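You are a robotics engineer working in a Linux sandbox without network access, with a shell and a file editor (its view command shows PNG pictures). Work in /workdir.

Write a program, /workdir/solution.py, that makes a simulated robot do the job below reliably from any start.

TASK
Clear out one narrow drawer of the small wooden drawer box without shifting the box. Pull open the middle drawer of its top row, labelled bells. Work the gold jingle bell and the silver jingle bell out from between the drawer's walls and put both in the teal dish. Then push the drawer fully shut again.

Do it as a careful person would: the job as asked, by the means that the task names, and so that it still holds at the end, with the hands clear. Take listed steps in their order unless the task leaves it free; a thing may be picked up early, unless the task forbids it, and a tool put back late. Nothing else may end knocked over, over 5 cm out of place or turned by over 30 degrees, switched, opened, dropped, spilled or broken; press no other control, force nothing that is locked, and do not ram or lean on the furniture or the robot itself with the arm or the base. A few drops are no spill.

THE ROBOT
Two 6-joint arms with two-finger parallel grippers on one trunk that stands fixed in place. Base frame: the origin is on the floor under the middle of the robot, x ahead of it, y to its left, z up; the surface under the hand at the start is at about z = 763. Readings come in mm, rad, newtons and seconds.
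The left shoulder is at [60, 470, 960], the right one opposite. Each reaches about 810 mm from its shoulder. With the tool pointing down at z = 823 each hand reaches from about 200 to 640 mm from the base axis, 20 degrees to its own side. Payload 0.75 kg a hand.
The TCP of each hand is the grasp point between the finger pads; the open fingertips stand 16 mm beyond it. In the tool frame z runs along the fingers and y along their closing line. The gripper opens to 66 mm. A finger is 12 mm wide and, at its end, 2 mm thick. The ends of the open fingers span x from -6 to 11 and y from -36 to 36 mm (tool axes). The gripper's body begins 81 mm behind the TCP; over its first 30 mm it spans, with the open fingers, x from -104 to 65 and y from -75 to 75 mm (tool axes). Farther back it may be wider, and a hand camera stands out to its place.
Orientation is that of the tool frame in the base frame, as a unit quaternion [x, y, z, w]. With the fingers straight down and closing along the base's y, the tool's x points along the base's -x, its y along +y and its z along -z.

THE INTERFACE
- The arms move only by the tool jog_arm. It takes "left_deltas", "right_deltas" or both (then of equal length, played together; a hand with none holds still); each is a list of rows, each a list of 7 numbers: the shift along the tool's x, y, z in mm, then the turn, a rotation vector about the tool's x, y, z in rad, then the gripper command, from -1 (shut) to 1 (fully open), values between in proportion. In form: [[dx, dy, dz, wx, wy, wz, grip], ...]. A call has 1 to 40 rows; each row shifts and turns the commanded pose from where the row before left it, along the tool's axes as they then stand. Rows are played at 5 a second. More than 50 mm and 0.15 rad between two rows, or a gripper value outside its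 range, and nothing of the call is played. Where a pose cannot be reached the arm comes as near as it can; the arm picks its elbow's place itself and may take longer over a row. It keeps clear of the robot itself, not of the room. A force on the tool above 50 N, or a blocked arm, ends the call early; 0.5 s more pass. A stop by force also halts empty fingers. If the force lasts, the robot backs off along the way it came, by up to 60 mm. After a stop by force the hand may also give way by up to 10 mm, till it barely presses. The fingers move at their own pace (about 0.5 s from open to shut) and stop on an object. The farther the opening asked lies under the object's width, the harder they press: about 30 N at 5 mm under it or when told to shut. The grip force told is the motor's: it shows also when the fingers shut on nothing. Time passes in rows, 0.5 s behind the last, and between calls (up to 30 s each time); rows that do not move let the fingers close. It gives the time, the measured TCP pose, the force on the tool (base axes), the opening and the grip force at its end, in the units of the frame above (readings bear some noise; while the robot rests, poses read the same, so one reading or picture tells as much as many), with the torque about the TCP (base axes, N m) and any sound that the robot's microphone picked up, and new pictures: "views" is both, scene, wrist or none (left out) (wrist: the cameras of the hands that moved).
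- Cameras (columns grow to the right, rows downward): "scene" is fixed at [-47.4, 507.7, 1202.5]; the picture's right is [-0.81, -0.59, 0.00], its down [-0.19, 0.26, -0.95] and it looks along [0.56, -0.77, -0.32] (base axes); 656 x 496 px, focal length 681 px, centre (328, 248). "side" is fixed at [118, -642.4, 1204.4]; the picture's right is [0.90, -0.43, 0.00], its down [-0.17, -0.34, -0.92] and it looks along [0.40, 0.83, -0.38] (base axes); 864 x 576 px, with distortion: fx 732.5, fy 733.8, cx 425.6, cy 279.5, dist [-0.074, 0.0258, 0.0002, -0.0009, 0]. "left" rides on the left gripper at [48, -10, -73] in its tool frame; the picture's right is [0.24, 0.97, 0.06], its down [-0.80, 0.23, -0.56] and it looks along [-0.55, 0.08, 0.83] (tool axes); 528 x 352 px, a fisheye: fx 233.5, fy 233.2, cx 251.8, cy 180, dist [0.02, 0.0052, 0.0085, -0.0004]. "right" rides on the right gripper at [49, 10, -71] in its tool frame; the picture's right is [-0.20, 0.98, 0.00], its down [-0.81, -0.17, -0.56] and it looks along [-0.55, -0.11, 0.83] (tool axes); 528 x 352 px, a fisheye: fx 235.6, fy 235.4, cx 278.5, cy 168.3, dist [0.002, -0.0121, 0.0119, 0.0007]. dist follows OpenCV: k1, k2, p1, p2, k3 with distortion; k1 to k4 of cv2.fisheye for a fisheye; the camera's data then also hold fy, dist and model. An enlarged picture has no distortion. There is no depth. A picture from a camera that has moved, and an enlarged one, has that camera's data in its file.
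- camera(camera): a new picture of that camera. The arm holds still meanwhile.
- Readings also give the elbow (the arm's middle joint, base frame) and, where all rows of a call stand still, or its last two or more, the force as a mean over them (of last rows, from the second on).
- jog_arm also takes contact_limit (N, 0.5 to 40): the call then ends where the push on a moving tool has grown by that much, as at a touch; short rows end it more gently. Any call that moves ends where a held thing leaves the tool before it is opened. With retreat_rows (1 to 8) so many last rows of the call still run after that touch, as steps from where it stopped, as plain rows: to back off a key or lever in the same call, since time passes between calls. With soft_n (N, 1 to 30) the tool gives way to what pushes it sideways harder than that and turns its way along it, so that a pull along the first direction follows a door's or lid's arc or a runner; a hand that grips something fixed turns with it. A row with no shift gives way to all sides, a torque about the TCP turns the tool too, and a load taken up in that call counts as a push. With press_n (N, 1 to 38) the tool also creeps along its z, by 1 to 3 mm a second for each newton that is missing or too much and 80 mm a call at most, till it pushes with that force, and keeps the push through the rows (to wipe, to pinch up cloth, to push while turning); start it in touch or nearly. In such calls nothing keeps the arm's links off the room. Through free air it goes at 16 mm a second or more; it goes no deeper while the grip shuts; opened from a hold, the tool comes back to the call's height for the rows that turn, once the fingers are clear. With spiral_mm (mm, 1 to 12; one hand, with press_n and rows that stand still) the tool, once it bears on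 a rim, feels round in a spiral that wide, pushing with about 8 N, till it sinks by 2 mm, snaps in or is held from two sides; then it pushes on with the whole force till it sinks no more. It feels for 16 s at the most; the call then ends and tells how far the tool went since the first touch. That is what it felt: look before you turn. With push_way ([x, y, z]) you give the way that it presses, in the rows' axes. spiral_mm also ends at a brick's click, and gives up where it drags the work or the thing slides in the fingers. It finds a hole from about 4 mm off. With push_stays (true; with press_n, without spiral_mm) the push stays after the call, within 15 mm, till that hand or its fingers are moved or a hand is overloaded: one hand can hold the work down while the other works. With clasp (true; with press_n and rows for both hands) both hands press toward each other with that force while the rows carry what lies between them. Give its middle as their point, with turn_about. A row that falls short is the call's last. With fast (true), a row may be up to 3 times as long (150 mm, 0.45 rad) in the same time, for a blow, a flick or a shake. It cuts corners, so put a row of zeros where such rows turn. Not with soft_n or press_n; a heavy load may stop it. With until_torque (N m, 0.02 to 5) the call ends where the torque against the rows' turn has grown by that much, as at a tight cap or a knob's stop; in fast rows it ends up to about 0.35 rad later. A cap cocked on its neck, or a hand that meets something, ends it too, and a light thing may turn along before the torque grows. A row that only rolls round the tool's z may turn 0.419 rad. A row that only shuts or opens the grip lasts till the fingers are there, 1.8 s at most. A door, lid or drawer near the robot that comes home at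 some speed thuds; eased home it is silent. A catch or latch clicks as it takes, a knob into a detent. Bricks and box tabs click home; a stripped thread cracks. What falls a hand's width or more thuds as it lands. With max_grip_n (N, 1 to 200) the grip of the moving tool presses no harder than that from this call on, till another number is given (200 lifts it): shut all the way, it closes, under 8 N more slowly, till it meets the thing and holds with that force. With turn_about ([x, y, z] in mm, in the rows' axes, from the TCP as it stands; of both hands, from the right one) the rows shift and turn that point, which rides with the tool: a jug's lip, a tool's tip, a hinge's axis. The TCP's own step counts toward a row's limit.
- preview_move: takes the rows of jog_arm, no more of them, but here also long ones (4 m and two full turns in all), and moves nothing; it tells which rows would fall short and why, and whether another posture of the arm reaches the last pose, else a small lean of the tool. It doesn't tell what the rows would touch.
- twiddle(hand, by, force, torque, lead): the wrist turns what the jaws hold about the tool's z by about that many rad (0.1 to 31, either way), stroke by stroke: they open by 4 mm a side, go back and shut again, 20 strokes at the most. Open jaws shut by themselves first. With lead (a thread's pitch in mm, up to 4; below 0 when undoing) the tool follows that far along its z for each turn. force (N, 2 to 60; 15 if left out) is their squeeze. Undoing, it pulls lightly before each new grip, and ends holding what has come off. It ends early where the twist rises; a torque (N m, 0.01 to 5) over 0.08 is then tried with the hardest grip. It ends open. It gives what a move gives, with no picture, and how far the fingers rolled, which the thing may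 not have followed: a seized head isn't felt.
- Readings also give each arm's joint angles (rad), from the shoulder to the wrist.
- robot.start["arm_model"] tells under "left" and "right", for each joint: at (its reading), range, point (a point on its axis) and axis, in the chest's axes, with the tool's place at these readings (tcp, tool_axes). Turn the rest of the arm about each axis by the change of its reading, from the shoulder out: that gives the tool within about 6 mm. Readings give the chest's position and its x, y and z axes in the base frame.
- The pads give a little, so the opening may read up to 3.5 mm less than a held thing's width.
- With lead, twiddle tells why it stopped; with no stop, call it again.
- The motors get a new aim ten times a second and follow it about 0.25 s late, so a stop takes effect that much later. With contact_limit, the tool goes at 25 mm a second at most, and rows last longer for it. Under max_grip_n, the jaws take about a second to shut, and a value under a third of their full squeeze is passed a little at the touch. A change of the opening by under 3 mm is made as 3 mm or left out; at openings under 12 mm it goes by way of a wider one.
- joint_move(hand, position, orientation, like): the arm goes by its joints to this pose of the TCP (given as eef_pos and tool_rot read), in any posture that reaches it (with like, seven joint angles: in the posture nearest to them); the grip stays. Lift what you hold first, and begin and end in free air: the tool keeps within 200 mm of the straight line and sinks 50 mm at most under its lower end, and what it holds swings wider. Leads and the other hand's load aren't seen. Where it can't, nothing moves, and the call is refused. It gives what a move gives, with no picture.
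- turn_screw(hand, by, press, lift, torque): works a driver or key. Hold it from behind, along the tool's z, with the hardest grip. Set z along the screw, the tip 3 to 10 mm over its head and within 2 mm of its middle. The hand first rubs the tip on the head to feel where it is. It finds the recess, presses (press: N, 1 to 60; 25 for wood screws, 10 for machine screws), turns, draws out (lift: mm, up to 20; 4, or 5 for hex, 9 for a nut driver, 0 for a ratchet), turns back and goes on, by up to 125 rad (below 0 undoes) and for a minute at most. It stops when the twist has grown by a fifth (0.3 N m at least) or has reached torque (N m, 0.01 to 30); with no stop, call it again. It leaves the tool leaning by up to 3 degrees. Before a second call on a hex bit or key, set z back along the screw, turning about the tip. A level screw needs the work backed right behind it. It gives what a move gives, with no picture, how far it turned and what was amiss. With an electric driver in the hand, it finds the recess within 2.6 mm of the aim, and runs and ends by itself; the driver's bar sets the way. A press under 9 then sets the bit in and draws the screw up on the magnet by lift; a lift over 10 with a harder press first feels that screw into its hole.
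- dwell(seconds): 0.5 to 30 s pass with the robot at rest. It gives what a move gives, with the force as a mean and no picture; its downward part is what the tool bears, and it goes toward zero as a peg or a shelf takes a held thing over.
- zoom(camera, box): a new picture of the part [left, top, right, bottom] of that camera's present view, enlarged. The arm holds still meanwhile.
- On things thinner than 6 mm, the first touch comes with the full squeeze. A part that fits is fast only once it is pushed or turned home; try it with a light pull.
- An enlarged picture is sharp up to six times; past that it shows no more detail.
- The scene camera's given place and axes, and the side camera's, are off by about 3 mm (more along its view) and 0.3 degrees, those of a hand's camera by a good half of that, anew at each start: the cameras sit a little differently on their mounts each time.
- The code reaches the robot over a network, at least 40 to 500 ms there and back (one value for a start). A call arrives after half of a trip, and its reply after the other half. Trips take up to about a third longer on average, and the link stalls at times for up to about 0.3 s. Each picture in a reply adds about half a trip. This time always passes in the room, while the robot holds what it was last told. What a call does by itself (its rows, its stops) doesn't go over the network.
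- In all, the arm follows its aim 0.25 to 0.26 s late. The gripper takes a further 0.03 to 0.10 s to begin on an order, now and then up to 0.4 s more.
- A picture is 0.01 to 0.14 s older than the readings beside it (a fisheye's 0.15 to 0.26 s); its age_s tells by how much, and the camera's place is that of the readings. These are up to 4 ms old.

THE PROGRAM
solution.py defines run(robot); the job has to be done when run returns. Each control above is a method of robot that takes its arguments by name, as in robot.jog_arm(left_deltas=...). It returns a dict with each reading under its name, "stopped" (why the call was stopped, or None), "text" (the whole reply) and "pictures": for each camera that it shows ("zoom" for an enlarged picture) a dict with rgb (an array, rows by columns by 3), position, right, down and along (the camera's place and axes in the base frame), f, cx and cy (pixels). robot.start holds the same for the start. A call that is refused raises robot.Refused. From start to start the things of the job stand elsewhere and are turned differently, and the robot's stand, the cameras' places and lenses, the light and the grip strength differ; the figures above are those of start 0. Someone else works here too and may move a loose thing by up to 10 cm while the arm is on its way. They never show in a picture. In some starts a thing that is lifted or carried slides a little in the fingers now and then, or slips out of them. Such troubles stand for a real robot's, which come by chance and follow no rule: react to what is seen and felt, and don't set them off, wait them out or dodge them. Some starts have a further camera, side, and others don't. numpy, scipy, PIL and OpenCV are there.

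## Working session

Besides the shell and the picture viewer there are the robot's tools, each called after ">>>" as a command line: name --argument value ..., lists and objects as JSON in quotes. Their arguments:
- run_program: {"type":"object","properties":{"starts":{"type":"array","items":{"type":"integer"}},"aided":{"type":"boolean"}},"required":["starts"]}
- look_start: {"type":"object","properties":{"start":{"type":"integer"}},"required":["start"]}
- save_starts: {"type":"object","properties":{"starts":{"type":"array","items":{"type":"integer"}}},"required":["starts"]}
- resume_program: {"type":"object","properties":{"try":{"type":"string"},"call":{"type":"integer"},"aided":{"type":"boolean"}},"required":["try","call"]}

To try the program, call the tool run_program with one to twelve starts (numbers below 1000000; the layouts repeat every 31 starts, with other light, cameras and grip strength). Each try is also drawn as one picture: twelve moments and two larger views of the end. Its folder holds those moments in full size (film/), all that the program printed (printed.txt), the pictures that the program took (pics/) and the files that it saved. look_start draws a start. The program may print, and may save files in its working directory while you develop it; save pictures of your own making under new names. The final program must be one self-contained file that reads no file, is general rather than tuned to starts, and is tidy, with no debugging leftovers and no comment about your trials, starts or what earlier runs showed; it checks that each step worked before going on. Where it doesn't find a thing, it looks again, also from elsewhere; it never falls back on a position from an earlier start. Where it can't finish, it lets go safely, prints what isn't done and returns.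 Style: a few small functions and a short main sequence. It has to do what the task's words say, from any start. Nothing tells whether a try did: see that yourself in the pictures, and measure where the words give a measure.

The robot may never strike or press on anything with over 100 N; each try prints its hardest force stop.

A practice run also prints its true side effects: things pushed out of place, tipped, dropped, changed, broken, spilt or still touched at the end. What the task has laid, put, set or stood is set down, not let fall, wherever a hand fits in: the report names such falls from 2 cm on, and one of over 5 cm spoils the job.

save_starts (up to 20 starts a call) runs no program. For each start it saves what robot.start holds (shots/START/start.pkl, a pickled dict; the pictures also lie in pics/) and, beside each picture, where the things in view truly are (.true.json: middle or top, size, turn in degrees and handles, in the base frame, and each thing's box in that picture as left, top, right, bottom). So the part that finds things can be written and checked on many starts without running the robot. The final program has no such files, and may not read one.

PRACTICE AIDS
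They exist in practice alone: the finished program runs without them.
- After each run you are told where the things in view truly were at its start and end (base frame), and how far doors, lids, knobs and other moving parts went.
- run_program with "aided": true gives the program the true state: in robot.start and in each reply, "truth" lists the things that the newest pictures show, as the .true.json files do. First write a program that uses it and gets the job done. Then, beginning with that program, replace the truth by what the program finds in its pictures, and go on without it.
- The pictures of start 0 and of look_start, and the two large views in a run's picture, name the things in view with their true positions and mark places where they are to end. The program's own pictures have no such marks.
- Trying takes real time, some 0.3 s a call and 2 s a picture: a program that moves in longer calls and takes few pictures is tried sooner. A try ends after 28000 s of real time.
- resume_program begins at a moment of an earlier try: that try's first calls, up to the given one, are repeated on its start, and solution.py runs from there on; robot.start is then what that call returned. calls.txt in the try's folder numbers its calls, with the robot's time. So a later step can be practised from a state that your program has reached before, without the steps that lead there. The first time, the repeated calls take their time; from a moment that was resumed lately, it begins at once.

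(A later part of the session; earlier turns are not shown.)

>>> run_program --starts '[8000,8001,8002,8003,8004,8005,8006,8007,8008,8010,8011,8014]'

```text
start 8000: the program ran to its end; ended at 398 s after 196 calls; force stops 0; side effects: none; picture: runs/045_start8000/film.png
truly, at the start (base frame, mm): bells drawer middle [544.0, 49.0, 842.0], slid to 0.0 (shut 0.0, open 95.0); sorting dish middle [376.0, -124.0, 770.0], turned -73.0 degrees; small drawer box middle [553.0, 50.0, 822.0], turned -85.0 degrees; buttons drawer middle [536.0, 142.0, 842.0], slid to 0.0 (shut 0.0, open 95.0); large enamel dot middle [418.0, 282.0, 760.0], turned -70.0 degrees; enamel dot backing film middle [449.0, 263.0, 758.0], turned -70.0 degrees; large enamel dot middle [429.0, 286.0, 760.0], turned -70.0 degrees; foam drawer middle [536.0, 142.0, 781.0], slid to 0.0 (shut 0.0, open 95.0); blue pulpboard tag middle [443.0, 349.0, 758.0], turned -111.0 degrees; gems drawer middle [544.0, 49.0, 781.0], slid to 0.0 (shut 0.0, open 95.0); twine drawer middle [551.0, -44.0, 842.0], slid to 0.0 (shut 0.0, open 95.0); cream pulpboard tag middle [404.0, 425.0, 758.0], turned -47.0 degrees; press crank middle [717.0, 209.0, 890.0], turned to 0.0 degrees (shut 0.0, open 1080.0); spare drawer middle [551.0, -44.0, 781.0], slid to 0.0 (shut 0.0, open 95.0); ink pad lid middle [650.0, -244.0, 770.0], turned -70.0 degrees; cocoa card middle [574.0, -405.0, 766.0], turned -84.0 degrees
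truly, at the end (base frame, mm): bells drawer middle [543.0, 49.0, 842.0], slid to 0.0 (shut 0.0, open 95.0); jingle bell middle [372.0, -134.0, 770.0], turned 27.0 degrees; sorting dish middle [376.0, -124.0, 770.0], turned -73.0 degrees; jingle bell middle [392.0, -136.0, 770.0], turned 175.0 degrees; small drawer box middle [553.0, 50.0, 822.0], turned -85.0 degrees; cream pulpboard tag middle [404.0, 425.0, 758.0], turned -47.0 degrees; blue pulpboard tag middle [443.0, 349.0, 758.0], turned -111.0 degrees; large enamel dot middle [418.0, 282.0, 760.0], turned -70.0 degrees; large enamel dot middle [429.0, 286.0, 760.0], turned -70.0 degrees; small enamel dot middle [422.0, 272.0, 760.0], turned -70.0 degrees; large enamel dot middle [440.0, 290.0, 760.0], turned -70.0 degrees; small enamel dot middle [433.0, 276.0, 760.0], turned -70.0 degrees; large enamel dot middle [450.0, 294.0, 760.0], turned -70.0 degrees; small enamel dot middle [425.0, 263.0, 760.0], turned -70.0 degrees; small enamel dot middle [443.0, 280.0, 760.0], turned -70.0 degrees; small enamel dot middle [436.0, 267.0, 760.0], turned -70.0 degrees
truly, parts that move: bells drawer slides from 0 (shut) to 95 (open) mm: 0 at the start, 0 to 95 on the way, 0 at the end; buttons drawer slides from 0 (shut) to 95 (open) mm: 0 at the start, 0 to 0 on the way, 0 at the end; foam drawer slides from 0 (shut) to 95 (open) mm: 0 at the start, 0 to 0 on the way, 0 at the end; gems drawer slides from 0 (shut) to 95 (open) mm: 0 at the start, 0 to 0 on the way, 0 at the end; twine drawer slides from 0 (shut) to 95 (open) mm: 0 at the start, 0 to 0 on the way, 0 at the end; press crank turns from 0 (shut) to 1080 (open) degrees: 0 at the start, 0 to 0 on the way, 0 at the end; spare drawer slides from 0 (shut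) to 95 (open) mm: 0 at the start, 0 to 0 on the way, 0 at the end; pull tab slides from 0 (shut) to 12 (open) mm: 0 at the start, 0 to 0 on the way, 0 at the end

start 8001: the program ran to its end; ended at 346 s after 180 calls; force stops 0; side effects: none; picture: runs/045_start8001/film.png
truly, at the start (base frame, mm): bells drawer middle [571.0, -10.0, 844.0], slid to 0.0 (shut 0.0, open 95.0); sorting dish middle [381.0, -120.0, 773.0], turned -62.0 degrees; small drawer box middle [581.0, -11.0, 823.0], turned -92.0 degrees; buttons drawer middle [575.0, 83.0, 844.0], slid to 0.0 (shut 0.0, open 95.0); foam drawer middle [575.0, 83.0, 783.0], slid to 0.0 (shut 0.0, open 95.0); gems drawer middle [571.0, -10.0, 783.0], slid to 0.0 (shut 0.0, open 95.0); twine drawer middle [568.0, -104.0, 844.0], slid to 0.0 (shut 0.0, open 95.0); blue pulpboard tag middle [512.0, 277.0, 760.0], turned -93.0 degrees; spare drawer middle [568.0, -104.0, 783.0], slid to 0.0 (shut 0.0, open 95.0); enamel dot backing film middle [615.0, 186.0, 759.0], turned -93.0 degrees; press crank middle [770.0, 174.0, 892.0], turned to 0.0 degrees (shut 0.0, open 1080.0)
truly, at the end (base frame, mm): bells drawer middle [572.0, -10.0, 844.0], slid to 0.0 (shut 0.0, open 95.0); jingle bell middle [376.0, -108.0, 773.0], turned 76.0 degrees; sorting dish middle [381.0, -120.0, 773.0], turned -61.0 degrees; jingle bell middle [393.0, -133.0, 773.0], turned -84.0 degrees; small drawer box middle [581.0, -10.0, 823.0], turned -92.0 degrees; blue pulpboard tag middle [512.0, 277.0, 760.0], turned -93.0 degrees; cocoa card middle [573.0, -463.0, 767.0], turned -90.0 degrees; cream pulpboard tag middle [601.0, 383.0, 760.0], turned -107.0 degrees; pull tab middle [594.0, -541.0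, 767.0], slid to 0.0 (shut 0.0, open 12.0)
truly, parts that move: bells drawer slides from 0 (shut) to 95 (open) mm: 0 at the start, 0 to 93.1 on the way, 0 at the end; buttons drawer slides from 0 (shut) to 95 (open) mm: 0 at the start, 0 to 0 on the way, 0 at the end; foam drawer slides from 0 (shut) to 95 (open) mm: 0 at the start, 0 to 0 on the way, 0 at the end; gems drawer slides from 0 (shut) to 95 (open) mm: 0 at the start, 0 to 0 on the way, 0 at the end; twine drawer slides from 0 (shut) to 95 (open) mm: 0 at the start, 0 to 0 on the way, 0 at the end; spare drawer slides from 0 (shut) to 95 (open) mm: 0 at the start, 0 to 0 on the way, 0 at the end; press crank turns from 0 (shut) to 1080 (open) degrees: 0 at the start, 0 to 0 on the way, 0 at the end; pull tab slides from 0 (shut) to 12 (open) mm: 0 at the start, 0 to 0 on the way, 0 at the end

start 8002: the program ran to its end; ended at 322 s after 184 calls; force stops 0; side effects: none; picture: runs/045_start8002/film.png
truly, at the start (base frame, mm): bells drawer middle [598.0, -27.0, 852.0], slid to 0.0 (shut 0.0, open 95.0); sorting dish middle [421.0, -217.0, 780.0], turned -161.0 degrees; small drawer box middle [608.0, -27.0, 831.0], turned -89.0 degrees; buttons drawer middle [596.0, 67.0, 852.0], slid to 0.0 (shut 0.0, open 95.0); foam drawer middle [596.0, 67.0, 791.0], slid to 0.0 (shut 0.0, open 95.0); twine drawer middle [600.0, -120.0, 852.0], slid to 0.0 (shut 0.0, open 95.0); enamel dot backing film middle [548.0, 204.0, 767.0], turned -102.0 degrees; blue pulpboard tag middle [501.0, 293.0, 768.0], turned -82.0 degrees; gems drawer middle [598.0, -27.0, 791.0], slid to 0.0 (shut 0.0, open 95.0); spare drawer middle [600.0, -120.0, 791.0], slid to 0.0 (shut 0.0, open 95.0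); cream pulpboard tag middle [596.0, 332.0, 768.0], turned -80.0 degrees
truly, at the end (base frame, mm): bells drawer middle [598.0, -27.0, 852.0], slid to 0.0 (shut 0.0, open 95.0); jingle bell middle [420.0, -196.0, 781.0], turned 36.0 degrees; sorting dish middle [421.0, -217.0, 780.0], turned -161.0 degrees; jingle bell middle [431.0, -229.0, 780.0], turned -57.0 degrees; small drawer box middle [608.0, -27.0, 831.0], turned -89.0 degrees; blue pulpboard tag middle [501.0, 293.0, 768.0], turned -82.0 degrees; large enamel dot middle [532.0, 236.0, 770.0], turned -102.0 degrees; large enamel dot middle [543.0, 233.0, 770.0], turned -102.0 degrees; cream pulpboard tag middle [596.0, 332.0, 768.0], turned -80.0 degrees; cocoa card middle [627.0, -479.0, 775.0], turned -87.0 degrees
truly, parts that move: bells drawer slides from 0 (shut) to 95 (open) mm: 0 at the start, 0 to 92.9 on the way, 0 at the end; buttons drawer slides from 0 (shut) to 95 (open) mm: 0 at the start, 0 to 0 on the way, 0 at the end; foam drawer slides from 0 (shut) to 95 (open) mm: 0 at the start, 0 to 0 on the way, 0 at the end; twine drawer slides from 0 (shut) to 95 (open) mm: 0 at the start, 0 to 0 on the way, 0 at the end; gems drawer slides from 0 (shut) to 95 (open) mm: 0 at the start, 0 to 0 on the way, 0 at the end; spare drawer slides from 0 (shut) to 95 (open) mm: 0 at the start, 0 to 0 on the way, 0 at the end; stamp press lid turns from 0 (shut) to 186 (open) degrees: -1.2 at the start, -1.2 to -1.2 on the way, -1.2 at the end; press crank turns from 0 (shut) to 1080 (open) degrees: 0 at the start, 0 to 0 on the way, 0 at the end

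start 8003: the program ran to its end; ended at 348 s after 178 calls; force stops 0; side effects: none; picture: runs/045_start8003/film.png
truly, at the start (base frame, mm): bells drawer middle [539.0, -86.0, 836.0], slid to 0.0 (shut 0.0, open 95.0); sorting dish middle [354.0, -251.0, 764.0], turned 12.0 degrees; small drawer box middle [549.0, -87.0, 816.0], turned -96.0 degrees; buttons drawer middle [549.0, 7.0, 836.0], slid to 0.0 (shut 0.0, open 95.0); small enamel dot middle [466.0, 169.0, 754.0], turned -105.0 degrees; enamel dot backing film middle [483.0, 147.0, 752.0], turned -105.0 degrees; large enamel dot middle [469.0, 180.0, 754.0], turned -105.0 degrees; large enamel dot middle [480.0, 177.0, 754.0], turned -105.0 degrees; large enamel dot middle [491.0, 174.0, 754.0], turned -105.0 degrees; large enamel dot middle [502.0, 171.0, 754.0], turned -105.0 degrees; foam drawer middle [549.0, 7.0, 775.0], slid to 0.0 (shut 0.0, open 95.0); twine drawer middle [529.0, -179.0, 836.0], slid to 0.0 (shut 0.0, open 95.0); gems drawer middle [539.0, -86.0, 775.0], slid to 0.0 (shut 0.0, open 95.0); blue pulpboard tag middle [510.0, 231.0, 752.0], turned -94.0 degrees; spare drawer middle [529.0, -179.0, 775.0], slid to 0.0 (shut 0.0, open 95.0); cream pulpboard tag middle [497.0, 287.0, 752.0], turned -105.0 degrees
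truly, at the end (base frame, mm): bells drawer middle [539.0, -86.0, 836.0], slid to 0.2 (shut 0.0, open 95.0); jingle bell middle [358.0, -266.0, 764.0], turned -122.0 degrees; sorting dish middle [354.0, -251.0, 764.0], turned 12.0 degrees; jingle bell middle [336.0, -243.0, 764.0], turned -86.0 degrees; small drawer box middle [549.0, -87.0, 816.0], turned -96.0 degrees; cocoa card middle [509.0, -538.0, 760.0], turned -94.0 degrees; cream pulpboard tag middle [497.0, 287.0, 752.0], turned -105.0 degrees; twine spool middle [508.0, -159.0, 838.0], turned -96.0 degrees; twine drawer middle [529.0, -178.0, 836.0], slid to 0.1 (shut 0.0, open 95.0); blue pulpboard tag middle [510.0, 231.0, 752.0], turned -94.0 degrees; pull tab middle [524.0, -616.0, 759.0], slid to 0.0 (shut 0.0, open 12.0); large enamel dot middle [469.0, 180.0, 754.0], turned -105.0 degrees; small enamel dot middle [466.0, 169.0, 754.0], turned -105.0 degrees; large enamel dot middle [480.0, 177.0, 754.0], turned -105.0 degrees; small enamel dot middle [464.0, 160.0, 754.0], turned -105.0 degrees; ink pad lid middle [613.0, -392.0, 764.0], turned -80.0 degrees
truly, parts that move: bells drawer slides from 0 (shut) to 95 (open) mm: 0 at the start, 0 to 94 on the way, 0.2 at the end; buttons drawer slides from 0 (shut) to 95 (open) mm: 0 at the start, 0 to 0 on the way, 0 at the end; foam drawer slides from 0 (shut) to 95 (open) mm: 0 at the start, 0 to 0 on the way, 0 at the end; twine drawer slides from 0 (shut) to 95 (open) mm: 0 at the start, 0 to 0.1 on the way, 0.1 at the end; gems drawer slides from 0 (shut) to 95 (open) mm: 0 at the start, 0 to 0 on the way, 0 at the end; spare drawer slides from 0 (shut) to 95 (open) mm: 0 at the start, 0 to 0 on the way, 0 at the end; pull tab slides from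 0 (shut) to 12 (open) mm: 0 at the start, 0 to 0 on the way, 0 at the end; stamp press lid turns from 0 (shut) to 186 (open) degrees: -1.2 at the start, -1.2 to -1.2 on the way, -1.2 at the end

start 8004: the program ran to its end; ended at 329 s after 179 calls; force stops 0; side effects: none; picture: runs/045_start8004/film.png
truly, at the start (base frame, mm): bells drawer middle [526.0, -70.0, 842.0], slid to 0.0 (shut 0.0, open 95.0); sorting dish middle [336.0, -168.0, 771.0], turned -59.0 degrees; small drawer box middle [536.0, -71.0, 822.0], turned -95.0 degrees; twine drawer middle [517.0, -163.0, 842.0], slid to 0.0 (shut 0.0, open 95.0); buttons drawer middle [535.0, 23.0, 842.0], slid to 0.0 (shut 0.0, open 95.0); spare drawer middle [517.0, -163.0, 781.0], slid to 0.0 (shut 0.0, open 95.0); foam drawer middle [535.0, 23.0, 781.0], slid to 0.0 (shut 0.0, open 95.0); enamel dot backing film middle [488.0, 172.0, 758.0], turned -107.0 degrees; gems drawer middle [526.0, -70.0, 781.0], slid to 0.0 (shut 0.0, open 95.0); ink pad lid middle [604.0, -375.0, 771.0], turned -79.0 degrees; cocoa card middle [502.0, -522.0, 766.0], turned -93.0 degrees; blue pulpboard tag middle [526.0, 253.0, 759.0], turned -56.0 degrees; cream pulpboard tag middle [461.0, 320.0, 759.0], turned -104.0 degrees
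truly, at the end (base frame, mm): bells drawer middle [525.0, -69.0, 842.0], slid to 0.3 (shut 0.0, open 95.0); jingle bell middle [340.0, -181.0, 771.0], turned 21.0 degrees; sorting dish middle [336.0, -168.0, 771.0], turned -59.0 degrees; jingle bell middle [323.0, -159.0, 771.0], turned 71.0 degrees; small drawer box middle [535.0, -70.0, 822.0], turned -95.0 degrees; cream pulpboard tag middle [461.0, 320.0, 759.0], turned -104.0 degrees; cocoa card middle [502.0, -522.0, 766.0], turned -93.0 degrees; twine spool middle [496.0, -143.0, 845.0], turned -95.0 degrees; twine drawer middle [517.0, -162.0, 842.0], slid to 0.0 (shut 0.0, open 95.0); large enamel dot middle [474.0, 205.0, 760.0], turned -107.0 degrees; blue pulpboard tag middle [526.0, 253.0, 759.0], turned -56.0 degrees; large enamel dot middle [485.0, 202.0, 760.0], turned -107.0 degrees; ink pad lid middle [604.0, -375.0, 771.0], turned -79.0 degrees; large enamel dot middle [496.0, 198.0, 760.0], turned -107.0 degrees; glass craft mat middle [574.0, -540.0, 761.0], turned -95.0 degrees; clear stamp block middle [498.0, -669.0, 771.0], turned -95.0 degrees
truly, parts that move: bells drawer slides from 0 (shut) to 95 (open) mm: 0 at the start, 0 to 94.4 on the way, 0.3 at the end; twine drawer slides from 0 (shut) to 95 (open) mm: 0 at the start, 0 to 0 on the way, 0 at the end; buttons drawer slides from 0 (shut) to 95 (open) mm: 0 at the start, 0 to 0 on the way, 0 at the end; spare drawer slides from 0 (shut) to 95 (open) mm: 0 at the start, 0 to 0 on the way, 0 at the end; foam drawer slides from 0 (shut) to 95 (open) mm: 0 at the start, 0 to 0 on the way, 0 at the end; gems drawer slides from 0 (shut) to 95 (open) mm: 0 at the start, 0 to 0 on the way, 0 at the end; pull tab slides from 0 (shut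) to 12 (open) mm: -0 at the start, -0 to -0 on the way, -0 at the end; press crank turns from 0 (shut) to 1080 (open) degrees: 0 at the start, 0 to 0 on the way, 0 at the end

start 8005: the program ran to its end; ended at 442 s after 193 calls; force stops 0; side effects: none; picture: runs/045_start8005/film.png
truly, at the start (base frame, mm): bells drawer middle [589.0, 25.0, 850.0], slid to 0.0 (shut 0.0, open 95.0); sorting dish middle [402.0, -106.0, 778.0], turned 109.0 degrees; small drawer box middle [599.0, 25.0, 829.0], turned -92.0 degrees; twine drawer middle [586.0, -68.0, 850.0], slid to 0.0 (shut 0.0, open 95.0); spare drawer middle [586.0, -68.0, 789.0], slid to 0.0 (shut 0.0, open 95.0); buttons drawer middle [592.0, 118.0, 850.0], slid to 0.0 (shut 0.0, open 95.0); gems drawer middle [589.0, 25.0, 789.0], slid to 0.0 (shut 0.0, open 95.0); foam drawer middle [592.0, 118.0, 789.0], slid to 0.0 (shut 0.0, open 95.0); enamel dot backing film middle [578.0, 242.0, 766.0], turned -124.0 degrees; cream pulpboard tag middle [522.0, 370.0, 766.0], turned -90.0 degrees; ink pad lid middle [687.0, -275.0, 778.0], turned -75.0 degrees; blue pulpboard tag middle [604.0, 334.0, 766.0], turned -102.0 degrees
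truly, at the end (base frame, mm): bells drawer middle [590.0, 23.0, 850.0], slid to 0.0 (shut 0.0, open 95.0); jingle bell middle [398.0, -93.0, 778.0], turned -150.0 degrees; sorting dish middle [402.0, -106.0, 778.0], turned 109.0 degrees; jingle bell middle [407.0, -115.0, 778.0], turned 98.0 degrees; small drawer box middle [600.0, 23.0, 829.0], turned -91.0 degrees; cream pulpboard tag middle [522.0, 370.0, 766.0], turned -90.0 degrees; cocoa card middle [596.0, -428.0, 773.0], turned -90.0 degrees; blue pulpboard tag middle [604.0, 334.0, 766.0], turned -102.0 degrees; enamel dot backing film middle [578.0, 242.0, 766.0], turned -124.0 degrees; pull tab middle [617.0, -505.0, 773.0], slid to -0.0 (shut 0.0, open 12.0)
truly, parts that move: bells drawer slides from 0 (shut) to 95 (open) mm: 0 at the start, 0 to 94.1 on the way, 0 at the end; twine drawer slides from 0 (shut) to 95 (open) mm: 0 at the start, 0 to 0 on the way, 0 at the end; spare drawer slides from 0 (shut) to 95 (open) mm: 0 at the start, 0 to 0 on the way, 0 at the end; buttons drawer slides from 0 (shut) to 95 (open) mm: 0 at the start, 0 to 0 on the way, 0 at the end; gems drawer slides from 0 (shut) to 95 (open) mm: 0 at the start, 0 to 0 on the way, 0 at the end; foam drawer slides from 0 (shut) to 95 (open) mm: 0 at the start, 0 to 0 on the way, 0 at the end; pull tab slides from 0 (shut) to 12 (open) mm: -0 at the start, -0 to -0 on the way, -0 at the end; press crank turns from 0 (shut) to 1080 (open) degrees: 0 at the start, 0 to 0 on the way, 0 at the end

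start 8006: the program ran to its end; ended at 393 s after 196 calls; force stops 0; side effects: none; picture: runs/045_start8006/film.png
truly, at the start (base frame, mm): bells drawer middle [514.0, -56.0, 836.0], slid to 0.0 (shut 0.0, open 95.0); sorting dish middle [304.0, -233.0, 764.0], turned -140.0 degrees; small drawer box middle [524.0, -57.0, 815.0], turned -95.0 degrees; twine drawer middle [507.0, -149.0, 836.0], slid to 0.0 (shut 0.0, open 95.0); buttons drawer middle [522.0, 37.0, 836.0], slid to 0.0 (shut 0.0, open 95.0); spare drawer middle [507.0, -149.0, 775.0], slid to 0.0 (shut 0.0, open 95.0); ink pad lid middle [596.0, -360.0, 764.0], turned -78.0 degrees; foam drawer middle [522.0, 37.0, 775.0], slid to 0.0 (shut 0.0, open 95.0); gems drawer middle [514.0, -56.0, 775.0], slid to 0.0 (shut 0.0, open 95.0); cocoa card middle [497.0, -508.0, 759.0], turned -93.0 degrees; enamel dot backing film middle [533.0, 171.0, 752.0], turned -99.0 degrees; ink pad middle [633.0, -483.0, 766.0], turned -91.0 degrees; white plastic tub middle [740.0, -309.0, 802.0], turned -97.0 degrees; glass craft mat middle [569.0, -525.0, 755.0], turned -95.0 degrees; paper coffee filter middle [740.0, -309.0, 799.0], turned -95.0 degrees; blue pulpboard tag middle [456.0, 283.0, 752.0], turned -135.0 degrees
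truly, at the end (base frame, mm): bells drawer middle [513.0, -55.0, 836.0], slid to 0.0 (shut 0.0, open 95.0); jingle bell middle [302.0, -233.0, 764.0], turned 47.0 degrees; sorting dish middle [304.0, -233.0, 764.0], turned -140.0 degrees; jingle bell middle [299.0, -218.0, 764.0], turned -157.0 degrees; small drawer box middle [523.0, -56.0, 815.0], turned -94.0 degrees; cocoa card middle [497.0, -508.0, 759.0], turned -93.0 degrees; blue pulpboard tag middle [456.0, 283.0, 752.0], turned -135.0 degrees; pull tab middle [514.0, -587.0, 759.0], slid to -0.0 (shut 0.0, open 12.0); twine drawer middle [506.0, -148.0, 836.0], slid to 0.0 (shut 0.0, open 95.0); twine spool middle [484.0, -130.0, 837.0], turned -94.0 degrees; cream pulpboard tag middle [550.0, 318.0, 752.0], turned -100.0 degrees; glass craft mat middle [569.0, -525.0, 755.0], turned -95.0 degrees; clear stamp block middle [495.0, -655.0, 765.0], turned -94.0 degrees; ink pad lid middle [596.0, -360.0, 764.0], turned -78.0 degrees; spare drawer middle [506.0, -148.0, 775.0], slid to 0.0 (shut 0.0, open 95.0)
truly, parts that move: bells drawer slides from 0 (shut) to 95 (open) mm: 0 at the start, 0 to 92.9 on the way, 0 at the end; twine drawer slides from 0 (shut) to 95 (open) mm: 0 at the start, 0 to 0 on the way, 0 at the end; buttons drawer slides from 0 (shut) to 95 (open) mm: 0 at the start, 0 to 0 on the way, 0 at the end; spare drawer slides from 0 (shut) to 95 (open) mm: 0 at the start, 0 to 0 on the way, 0 at the end; foam drawer slides from 0 (shut) to 95 (open) mm: 0 at the start, 0 to 0 on the way, 0 at the end; gems drawer slides from 0 (shut) to 95 (open) mm: 0 at the start, 0 to 0 on the way, 0 at the end; pull tab slides from 0 (shut) to 12 (open) mm: -0 at the start, -0 to -0 on the way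, -0 at the end; stamp press lid turns from 0 (shut) to 186 (open) degrees: -1.2 at the start, -1.2 to -1.2 on the way, -1.2 at the end

start 8007: the program ran to its end; ended at 377 s after 200 calls; force stops 0; side effects: none; picture: runs/045_start8007/film.png
truly, at the start (base frame, mm): bells drawer middle [511.0, 38.0, 835.0], slid to 0.0 (shut 0.0, open 95.0); sorting dish middle [364.0, -84.0, 764.0], turned -78.0 degrees; small drawer box middle [521.0, 38.0, 814.0], turned -87.0 degrees; twine drawer middle [517.0, -55.0, 835.0], slid to 0.0 (shut 0.0, open 95.0); spare drawer middle [517.0, -55.0, 774.0], slid to 0.0 (shut 0.0, open 95.0); buttons drawer middle [506.0, 131.0, 835.0], slid to 0.0 (shut 0.0, open 95.0); gems drawer middle [511.0, 38.0, 774.0], slid to 0.0 (shut 0.0, open 95.0); small enamel dot middle [437.0, 218.0, 753.0], turned -78.0 degrees; small enamel dot middle [435.0, 227.0, 753.0], turned -78.0 degrees; small enamel dot middle [434.0, 236.0, 753.0], turned -78.0 degrees; small enamel dot middle [432.0, 244.0, 753.0], turned -78.0 degrees; small enamel dot middle [430.0, 253.0, 753.0], turned -78.0 degrees; small enamel dot middle [449.0, 220.0, 753.0], turned -78.0 degrees; small enamel dot middle [447.0, 229.0, 753.0], turned -78.0 degrees; small enamel dot middle [428.0, 262.0, 753.0], turned -78.0 degrees; small enamel dot middle [445.0, 238.0, 753.0], turned -78.0 degrees
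truly, at the end (base frame, mm): bells drawer middle [511.0, 38.0, 835.0], slid to 0.0 (shut 0.0, open 95.0); jingle bell middle [361.0, -70.0, 764.0], turned -119.0 degrees; sorting dish middle [363.0, -84.0, 764.0], turned -78.0 degrees; jingle bell middle [377.0, -93.0, 764.0], turned -115.0 degrees; small drawer box middle [521.0, 38.0, 814.0], turned -87.0 degrees; blue pulpboard tag middle [405.0, 330.0, 751.0], turned -56.0 degrees; large enamel dot middle [426.0, 273.0, 753.0], turned -78.0 degrees; small enamel dot middle [428.0, 262.0, 753.0], turned -78.0 degrees; small enamel dot middle [439.0, 264.0, 753.0], turned -78.0 degrees; small enamel dot middle [430.0, 253.0, 753.0], turned -78.0 degrees; cream pulpboard tag middle [499.0, 395.0, 751.0], turned -136.0 degrees; small enamel dot middle [451.0, 267.0, 753.0], turned -78.0 degrees; small enamel dot middle [441.0, 256.0, 753.0], turned -78.0 degrees; small enamel dot middle [432.0, 244.0, 753.0], turned -78.0 degrees; small enamel dot middle [452.0, 258.0, 753.0], turned -78.0 degrees; small enamel dot middle [462.0, 269.0, 753.0], turned -78.0 degrees
truly, parts that move: bells drawer slides from 0 (shut) to 95 (open) mm: 0 at the start, 0 to 92.8 on the way, 0 at the end; twine drawer slides from 0 (shut) to 95 (open) mm: 0 at the start, 0 to 0 on the way, 0 at the end; spare drawer slides from 0 (shut) to 95 (open) mm: 0 at the start, 0 to 0 on the way, 0 at the end; buttons drawer slides from 0 (shut) to 95 (open) mm: 0 at the start, 0 to 0 on the way, 0 at the end; gems drawer slides from 0 (shut) to 95 (open) mm: 0 at the start, 0 to 0 on the way, 0 at the end; foam drawer slides from 0 (shut) to 95 (open) mm: 0 at the start, 0 to 0 on the way, 0 at the end; stamp press lid turns from 0 (shut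) to 186 (open) degrees: -1.2 at the start, -1.2 to -1.2 on the way, -1.2 at the end

start 8008: the program ran to its end; ended at 340 s after 186 calls; force stops 0; side effects: none; picture: runs/045_start8008/film.png
truly, at the start (base frame, mm): bells drawer middle [513.0, -63.0, 839.0], slid to 0.0 (shut 0.0, open 95.0); sorting dish middle [309.0, -179.0, 767.0], turned 104.0 degrees; small drawer box middle [523.0, -64.0, 818.0], turned -95.0 degrees; buttons drawer middle [521.0, 29.0, 839.0], slid to 0.0 (shut 0.0, open 95.0); foam drawer middle [521.0, 29.0, 778.0], slid to 0.0 (shut 0.0, open 95.0); enamel dot backing film middle [467.0, 153.0, 755.0], turned -147.0 degrees; gems drawer middle [513.0, -63.0, 778.0], slid to 0.0 (shut 0.0, open 95.0); twine drawer middle [504.0, -156.0, 839.0], slid to 0.0 (shut 0.0, open 95.0); spare drawer middle [504.0, -156.0, 778.0], slid to 0.0 (shut 0.0, open 95.0); blue pulpboard tag middle [491.0, 248.0, 755.0], turned -103.0 degrees; press crank middle [733.0, 114.0, 887.0], turned to 0.0 degrees (shut 0.0, open 1080.0); cream pulpboard tag middle [508.0, 344.0, 755.0], turned -83.0 degrees
truly, at the end (base frame, mm): bells drawer middle [513.0, -63.0, 839.0], slid to 0.0 (shut 0.0, open 95.0); jingle bell middle [294.0, -183.0, 767.0], turned -119.0 degrees; sorting dish middle [309.0, -179.0, 767.0], turned 104.0 degrees; jingle bell middle [319.0, -177.0, 767.0], turned 39.0 degrees; small drawer box middle [522.0, -64.0, 818.0], turned -95.0 degrees; cocoa card middle [490.0, -516.0, 762.0], turned -93.0 degrees; cream pulpboard tag middle [508.0, 344.0, 755.0], turned -83.0 degrees; blue pulpboard tag middle [491.0, 248.0, 755.0], turned -103.0 degrees; twine drawer middle [504.0, -156.0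, 839.0], slid to 0.0 (shut 0.0, open 95.0); twine spool middle [483.0, -137.0, 841.0], turned -95.0 degrees; glass craft mat middle [562.0, -533.0, 757.0], turned -95.0 degrees; small enamel dot middle [431.0, 157.0, 756.0], turned -147.0 degrees; large enamel dot middle [478.0, 188.0, 757.0], turned -147.0 degrees; ink pad lid middle [591.0, -369.0, 767.0], turned -79.0 degrees; enamel dot backing film middle [467.0, 153.0, 755.0], turned -147.0 degrees; spare drawer middle [504.0, -156.0, 778.0], slid to 0.0 (shut 0.0, open 95.0)
truly, parts that move: bells drawer slides from 0 (shut) to 95 (open) mm: 0 at the start, 0 to 95 on the way, 0 at the end; buttons drawer slides from 0 (shut) to 95 (open) mm: 0 at the start, 0 to 0 on the way, 0 at the end; foam drawer slides from 0 (shut) to 95 (open) mm: 0 at the start, 0 to 0 on the way, 0 at the end; gems drawer slides from 0 (shut) to 95 (open) mm: 0 at the start, 0 to 0 on the way, 0 at the end; twine drawer slides from 0 (shut) to 95 (open) mm: 0 at the start, 0 to 0 on the way, 0 at the end; spare drawer slides from 0 (shut) to 95 (open) mm: 0 at the start, 0 to 0 on the way, 0 at the end; press crank turns from 0 (shut) to 1080 (open) degrees: 0 at the start, 0 to 0 on the way, 0 at the end; pull tab slides from 0 (shut) to 12 (open) mm: -0 at the start, -0 to -0 on the way, -0 at the end

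start 8010: the program ran to its end; ended at 516 s after 249 calls; force stops 0; side effects: none; picture: runs/045_start8010/film.png
truly, at the start (base frame, mm): bells drawer middle [600.0, 11.0, 845.0], slid to 0.0 (shut 0.0, open 95.0); sorting dish middle [423.0, -187.0, 774.0], turned 140.0 degrees; small drawer box middle [610.0, 11.0, 825.0], turned -88.0 degrees; buttons drawer middle [597.0, 104.0, 845.0], slid to 0.0 (shut 0.0, open 95.0); enamel dot backing film middle [527.0, 230.0, 761.0], turned -102.0 degrees; foam drawer middle [597.0, 104.0, 784.0], slid to 0.0 (shut 0.0, open 95.0); gems drawer middle [600.0, 11.0, 784.0], slid to 0.0 (shut 0.0, open 95.0); twine drawer middle [604.0, -82.0, 845.0], slid to 0.0 (shut 0.0, open 95.0); blue pulpboard tag middle [531.0, 324.0, 761.0], turned -132.0 degrees; spare drawer middle [604.0, -82.0, 784.0], slid to 0.0 (shut 0.0, open 95.0)
truly, at the end (base frame, mm): bells drawer middle [601.0, 10.0, 845.0], slid to 0.1 (shut 0.0, open 95.0); jingle bell middle [408.0, -180.0, 773.0], turned 177.0 degrees; sorting dish middle [423.0, -187.0, 774.0], turned 140.0 degrees; jingle bell middle [432.0, -200.0, 773.0], turned 76.0 degrees; small drawer box middle [610.0, 10.0, 825.0], turned -88.0 degrees; blue pulpboard tag middle [531.0, 324.0, 761.0], turned -132.0 degrees; large enamel dot middle [510.0, 262.0, 763.0], turned -102.0 degrees; small enamel dot middle [508.0, 251.0, 763.0], turned -102.0 degrees; small enamel dot middle [506.0, 242.0, 763.0], turned -102.0 degrees; large enamel dot middle [521.0, 259.0, 763.0], turned -102.0 degrees; small enamel dot middle [504.0, 233.0, 763.0], turned -102.0 degrees; small enamel dot middle [503.0, 224.0, 763.0], turned -102.0 degrees; small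 enamel dot middle [501.0, 216.0, 763.0], turned -102.0 degrees; large enamel dot middle [533.0, 257.0, 763.0], turned -102.0 degrees; small enamel dot middle [499.0, 207.0, 763.0], turned -102.0 degrees; small enamel dot middle [514.0, 222.0, 763.0], turned -102.0 degrees
truly, parts that move: bells drawer slides from 0 (shut) to 95 (open) mm: 0 at the start, 0 to 95 on the way, 0.1 at the end; buttons drawer slides from 0 (shut) to 95 (open) mm: 0 at the start, 0 to 0 on the way, 0 at the end; foam drawer slides from 0 (shut) to 95 (open) mm: 0 at the start, 0 to 0 on the way, 0 at the end; gems drawer slides from 0 (shut) to 95 (open) mm: 0 at the start, 0 to 0 on the way, 0 at the end; twine drawer slides from 0 (shut) to 95 (open) mm: 0 at the start, 0 to 0 on the way, 0 at the end; spare drawer slides from 0 (shut) to 95 (open) mm: 0 at the start, 0 to 0 on the way, 0 at the end; stamp press lid turns from 0 (shut) to 186 (open) degrees: -1.2 at the start, -1.2 to -1.2 on the way, -1.2 at the end; press crank turns from 0 (shut) to 1080 (open) degrees: 0 at the start, 0 to 0 on the way, 0 at the end

start 8011: the program ran to its end; ended at 459 s after 200 calls; force stops 0; side effects: none; picture: runs/045_start8011/film.png
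truly, at the start (base frame, mm): bells drawer middle [550.0, 31.0, 839.0], slid to 0.0 (shut 0.0, open 95.0); sorting dish middle [370.0, -140.0, 767.0], turned 50.0 degrees; small drawer box middle [560.0, 32.0, 818.0], turned -85.0 degrees; twine drawer middle [558.0, -62.0, 839.0], slid to 0.0 (shut 0.0, open 95.0); spare drawer middle [558.0, -62.0, 778.0], slid to 0.0 (shut 0.0, open 95.0); gems drawer middle [550.0, 31.0, 778.0], slid to 0.0 (shut 0.0, open 95.0); buttons drawer middle [542.0, 124.0, 839.0], slid to 0.0 (shut 0.0, open 95.0); ink pad lid middle [681.0, -255.0, 767.0], turned -69.0 degrees; cocoa card middle [607.0, -418.0, 762.0], turned -83.0 degrees; foam drawer middle [542.0, 124.0, 778.0], slid to 0.0 (shut 0.0, open 95.0)
truly, at the end (base frame, mm): bells drawer middle [550.0, 31.0, 839.0], slid to 0.0 (shut 0.0, open 95.0); jingle bell middle [356.0, -137.0, 766.0], turned 144.0 degrees; sorting dish middle [370.0, -140.0, 767.0], turned 50.0 degrees; jingle bell middle [382.0, -152.0, 766.0], turned -36.0 degrees; small drawer box middle [559.0, 32.0, 818.0], turned -85.0 degrees; cream pulpboard tag middle [522.0, 431.0, 755.0], turned -103.0 degrees; blue pulpboard tag middle [516.0, 359.0, 755.0], turned -62.0 degrees; enamel dot backing film middle [541.0, 245.0, 755.0], turned -136.0 degrees; cocoa card middle [607.0, -418.0, 762.0], turned -83.0 degrees; buttons drawer middle [542.0, 124.0, 839.0], slid to 0.0 (shut 0.0, open 95.0)
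truly, parts that move: bells drawer slides from 0 (shut) to 95 (open) mm: 0 at the start, 0 to 95 on the way, 0 at the end; twine drawer slides from 0 (shut) to 95 (open) mm: 0 at the start, 0 to 0 on the way, 0 at the end; spare drawer slides from 0 (shut) to 95 (open) mm: 0 at the start, 0 to 0 on the way, 0 at the end; gems drawer slides from 0 (shut) to 95 (open) mm: 0 at the start, 0 to 0 on the way, 0 at the end; buttons drawer slides from 0 (shut) to 95 (open) mm: 0 at the start, 0 to 0 on the way, 0 at the end; foam drawer slides from 0 (shut) to 95 (open) mm: 0 at the start, 0 to 0 on the way, 0 at the end; stamp press lid turns from 0 (shut) to 186 (open) degrees: -1.2 at the start, -1.2 to -1.2 on the way, -1.2 at the end; press crank turns from 0 (shut) to 1080 (open) degrees: 0 at the start, 0 to 0 on the way, 0 at the end

start 8014: the program ran to its end; ended at 363 s after 192 calls; force stops 0; side effects: none; picture: runs/045_start8014/film.png
truly, at the start (base frame, mm): bells drawer middle [551.0, -2.0, 835.0], slid to 0.0 (shut 0.0, open 95.0); sorting dish middle [361.0, -135.0, 764.0], turned -8.0 degrees; small drawer box middle [560.0, -2.0, 814.0], turned -93.0 degrees; buttons drawer middle [555.0, 91.0, 835.0], slid to 0.0 (shut 0.0, open 95.0); foam drawer middle [555.0, 91.0, 774.0], slid to 0.0 (shut 0.0, open 95.0); twine drawer middle [546.0, -95.0, 835.0], slid to 0.0 (shut 0.0, open 95.0); enamel dot backing film middle [516.0, 212.0, 751.0], turned -133.0 degrees; gems drawer middle [551.0, -2.0, 774.0], slid to 0.0 (shut 0.0, open 95.0); large enamel dot middle [519.0, 248.0, 753.0], turned -133.0 degrees; large enamel dot middle [528.0, 240.0, 753.0], turned -133.0 degrees; large enamel dot middle [536.0, 232.0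, 753.0], turned -133.0 degrees; large enamel dot middle [544.0, 224.0, 753.0], turned -133.0 degrees; spare drawer middle [546.0, -95.0, 774.0], slid to 0.0 (shut 0.0, open 95.0); cream pulpboard tag middle [486.0, 353.0, 751.0], turned -123.0 degrees; blue pulpboard tag middle [557.0, 296.0, 751.0], turned -141.0 degrees
truly, at the end (base frame, mm): bells drawer middle [550.0, -2.0, 835.0], slid to 0.0 (shut 0.0, open 95.0); jingle bell middle [364.0, -150.0, 764.0], turned 94.0 degrees; sorting dish middle [361.0, -135.0, 764.0], turned -8.0 degrees; jingle bell middle [359.0, -122.0, 764.0], turned -70.0 degrees; small drawer box middle [560.0, -2.0, 814.0], turned -93.0 degrees; cream pulpboard tag middle [486.0, 353.0, 751.0], turned -123.0 degrees; cocoa card middle [546.0, -455.0, 758.0], turned -91.0 degrees; pull tab middle [566.0, -532.0, 758.0], slid to -0.0 (shut 0.0, open 12.0); large enamel dot middle [519.0, 248.0, 753.0], turned -133.0 degrees; clear stamp block middle [548.0, -602.0, 764.0], turned -92.0 degrees; blue pulpboard tag middle [557.0, 296.0, 751.0], turned -141.0 degrees; large enamel dot middle [528.0, 240.0, 753.0], turned -133.0 degrees; enamel dot backing film middle [516.0, 212.0, 751.0], turned -133.0 degrees; large enamel dot middle [536.0, 232.0, 753.0], turned -133.0 degrees; large enamel dot middle [544.0, 224.0, 753.0], turned -133.0 degrees
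truly, parts that move: bells drawer slides from 0 (shut) to 95 (open) mm: 0 at the start, 0 to 95 on the way, 0 at the end; buttons drawer slides from 0 (shut) to 95 (open) mm: 0 at the start, 0 to 0 on the way, 0 at the end; foam drawer slides from 0 (shut) to 95 (open) mm: 0 at the start, 0 to 0 on the way, 0 at the end; twine drawer slides from 0 (shut) to 95 (open) mm: 0 at the start, 0 to 0 on the way, 0 at the end; gems drawer slides from 0 (shut) to 95 (open) mm: 0 at the start, 0 to 0 on the way, 0 at the end; spare drawer slides from 0 (shut) to 95 (open) mm: 0 at the start, 0 to 0 on the way, 0 at the end; pull tab slides from 0 (shut) to 12 (open) mm: -0 at the start, -0 to -0 on the way, -0 at the end; press crank turns from 0 (shut) to 1080 (open) degrees: 0 at the start, 0 to 0 on the way, 0 at the end
```

```bash
cd /workdir && wc -l solution.py && wc -c runs/045_*/printed.txt runs/044_*/printed.txt; ls runs/045_start8010 runs/045_start8010/film; cat runs/045_start8010/printed.txt; cat mz2.py
```

```text
1150 solution.py
0 runs/045_start8000/printed.txt
0 runs/045_start8001/printed.txt
0 runs/045_start8002/printed.txt
0 runs/045_start8003/printed.txt
0 runs/045_start8004/printed.txt
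0 runs/045_start8005/printed.txt
0 runs/045_start8006/printed.txt
0 runs/045_start8007/printed.txt
0 runs/045_start8008/printed.txt
0 runs/045_start8010/printed.txt
0 runs/045_start8011/printed.txt
0 runs/045_start8014/printed.txt
0 runs/044_start7999/printed.txt
0 runs/044_start8009/printed.txt
0 runs/044_start8015/printed.txt
0 runs/044_start8019/printed.txt
0 runs/044_start8024/printed.txt
0 runs/044_start8027/printed.txt
0 runs/044_start8030/printed.txt
0 runs/044_start8040/printed.txt
0 runs/044_start8058/printed.txt
0 runs/044_start8061/printed.txt
0 runs/044_start8071/printed.txt
0 runs/044_start8089/printed.txt
0 total
runs/045_start8010:
calls.txt
film
film.png
pics
printed.txt
solution.py

runs/045_start8010/film:
00_0s.png
01_23s.png
02_48s.png
03_77s.png
04_101s.png
05_131s.png
06_159s.png
07_213s.png
08_267s.png
09_335s.png
10_421s.png
11_516s.png
import sys,glob,os
from PIL import Image, ImageDraw
out=sys.argv[1]; rows=[]
for r in sys.argv[2:]:
    z=sorted(glob.glob(f"runs/{r}/pics/*zoom.png")); keep=[];last=-9
    for p in z:
        n=int(os.path.basename(p)[:3])
        if n-last>5: keep.append(p)
        last=n
    rows.append((r,keep))
W=H=180; C=max(len(k) for _,k in rows)
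m=Image.new("RGB",(W*C,H*len(rows)))
for j,(r,k) in enumerate(rows):
    for i,p in enumerate(k):
        im=Image.open(p).convert("RGB"); im.thumbnail((W,H))
        ImageDraw.Draw(im).text((3,3),r[9:]+' '+os.path.basename(p)[:3],fill=(255,255,0)); m.paste(im,(i*W,j*H))
m.save(out)
```

```bash
cd /workdir && cut -c1-160 runs/045_start8010/calls.txt | sed -n 1,260p
```

```text
1 2.3 s jog_arm
2 4.8 s jog_arm
3 5.2 s camera
4 7.3 s jog_arm
5 7.6 s camera
6 10.2 s jog_arm
7 10.5 s camera
8 13.0 s jog_arm
9 13.4 s camera
10 16.0 s jog_arm
11 16.4 s camera
12 18.7 s jog_arm
13 19.1 s camera
14 23.3 s jog_arm
15 26.7 s jog_arm
16 27.1 s camera
17 29.6 s jog_arm
18 30.0 s camera
19 32.5 s jog_arm
20 32.9 s camera
21 35.4 s jog_arm
22 35.8 s camera
23 38.2 s jog_arm
24 38.6 s camera
25 41.8 s jog_arm
26 42.1 s camera
27 47.9 s jog_arm
28 51.5 s jog_arm
29 51.9 s camera
30 55.6 s jog_arm
31 60.3 s jog_arm
32 62.6 s jog_arm
33 64.3 s jog_arm
34 66.2 s jog_arm
35 71.2 s jog_arm
36 73.3 s jog_arm
37 73.7 s camera
38 75.8 s jog_arm
39 77.2 s jog_arm
40 77.6 s camera
41 79.9 s jog_arm
42 80.3 s camera
43 82.6 s jog_arm
44 82.9 s camera
45 86.0 s jog_arm
46 86.4 s camera
47 88.7 s jog_arm
48 89.1 s camera
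49 92.2 s jog_arm
50 92.5 s camera
51 95.4 s jog_arm
52 95.8 s camera
53 100.5 s jog_arm
54 102.0 s jog_arm
55 103.4 s jog_arm
56 105.3 s jog_arm
57 107.2 s jog_arm
58 109.0 s jog_arm
59 111.1 s jog_arm
60 112.8 s jog_arm
61 116.0 s jog_arm
62 119.5 s jog_arm
63 123.2 s jog_arm
64 123.5 s camera
65 127.3 s jog_arm
66 131.0 s jog_arm
67 131.3 s camera
68 136.7 s jog_arm
69 137.0 s camera
70 139.2 s jog_arm
71 139.6 s camera
72 141.5 s jog_arm
73 141.9 s camera
74 144.0 s jog_arm
75 144.4 s camera
76 147.2 s jog_arm
77 147.6 s camera
78 149.5 s jog_arm
79 149.8 s camera
80 154.8 s jog_arm
81 159.5 s jog_arm
82 159.8 s camera
83 161.8 s jog_arm
84 162.2 s camera
85 167.1 s jog_arm
86 170.8 s jog_arm
87 171.2 s camera
88 176.5 s jog_arm
89 176.9 s camera
90 177.4 s zoom
91 180.1 s jog_arm
92 180.5 s camera
93 181.1 s zoom
94 201.9 s jog_arm
95 206.8 s jog_arm
96 207.1 s camera
97 209.4 s jog_arm
98 211.3 s jog_arm
99 212.8 s jog_arm
100 214.6 s jog_arm
101 216.1 s jog_arm
102 217.6 s jog_arm
103 219.6 s jog_arm
104 222.1 s jog_arm
105 227.2 s jog_arm
106 229.5 s jog_arm
107 229.8 s camera
108 231.7 s jog_arm
109 233.6 s jog_arm
110 235.5 s jog_arm
111 237.4 s jog_arm
112 239.4 s jog_arm
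113 242.5 s jog_arm
114 242.9 s camera
115 244.6 s jog_arm
116 244.9 s camera
117 245.5 s zoom
118 247.7 s jog_arm
119 248.1 s camera
120 248.6 s zoom
121 253.3 s jog_arm
122 257.0 s jog_arm
123 257.3 s camera
124 262.7 s jog_arm
125 263.0 s camera
126 263.6 s zoom
127 266.4 s jog_arm
128 266.7 s camera
129 267.2 s zoom
130 276.8 s jog_arm
131 277.1 s camera
132 279.4 s jog_arm
133 281.4 s jog_arm
134 282.9 s jog_arm
135 284.8 s jog_arm
136 286.0 s jog_arm
137 287.5 s jog_arm
138 289.6 s jog_arm
139 291.9 s jog_arm
140 296.5 s jog_arm
141 298.6 s jog_arm
142 300.4 s jog_arm
143 301.9 s jog_arm
144 303.8 s jog_arm
145 305.4 s jog_arm
146 310.1 s jog_arm
147 314.6 s jog_arm
148 314.9 s camera
149 316.7 s jog_arm
150 317.0 s camera
151 317.6 s zoom
152 319.8 s jog_arm
153 320.1 s camera
154 320.7 s zoom
155 322.7 s jog_arm
156 323.0 s camera
157 323.6 s zoom
158 325.5 s jog_arm
159 325.9 s camera
160 326.4 s zoom
161 328.9 s jog_arm
162 329.2 s camera
163 329.8 s zoom
164 334.8 s jog_arm
165 340.1 s jog_arm
166 340.4 s camera
167 341.0 s zoom
168 345.1 s jog_arm
169 345.4 s camera
170 350.9 s jog_arm
171 351.2 s camera
172 351.8 s zoom
173 354.5 s jog_arm
174 354.9 s camera
175 355.4 s zoom
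176 368.0 s jog_arm
177 373.0 s jog_arm
178 373.4 s camera
179 375.5 s jog_arm
180 376.8 s jog_arm
181 378.7 s jog_arm
182 380.6 s jog_arm
183 382.5 s jog_arm
184 383.8 s jog_arm
185 385.0 s jog_arm
186 386.5 s jog_arm
187 388.6 s jog_arm
188 390.9 s jog_arm
189 398.6 s jog_arm
190 400.9 s jog_arm
191 401.3 s camera
192 403.2 s jog_arm
193 405.0 s jog_arm
194 406.7 s jog_arm
195 408.8 s jog_arm
196 410.9 s jog_arm
197 412.9 s jog_arm
198 413.3 s camera
199 415.0 s jog_arm
200 415.4 s camera
201 415.9 s zoom
202 418.1 s jog_arm
203 418.5 s camera
204 419.0 s zoom
205 420.8 s jog_arm
206 424.9 s jog_arm
207 428.6 s jog_arm
208 428.9 s camera
209 432.7 s jog_arm
210 437.4 s jog_arm
211 439.7 s jog_arm
212 441.3 s jog_arm
213 443.2 s jog_arm
214 448.1 s jog_arm
215 450.2 s jog_arm
216 450.6 s camera
217 452.9 s jog_arm
218 454.1 s jog_arm
219 455.4 s jog_arm
220 456.9 s jog_arm
221 457.2 s camera
222 459.6 s jog_arm
223 459.9 s camera
224 463.0 s jog_arm
225 463.4 s camera
226 467.1 s jog_arm
227 467.5 s camera
228 469.6 s jog_arm
229 471.7 s jog_arm
230 472.0 s camera
231 473.9 s jog_arm
232 474.3 s camera
233 479.0 s jog_arm
234 480.6 s jog_arm
235 482.1 s jog_arm
236 484.0 s jog_arm
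237 485.9 s jog_arm
238 487.7 s jog_arm
239 489.8 s jog_arm
240 491.5 s jog_arm
241 494.8 s jog_arm
242 498.3 s jog_arm
243 502.1 s jog_arm
244 502.5 s camera
245 506.4 s jog_arm
246 510.3 s jog_arm
247 510.6 s camera
248 512.2 s jog_arm
249 515.6 s jog_arm
```

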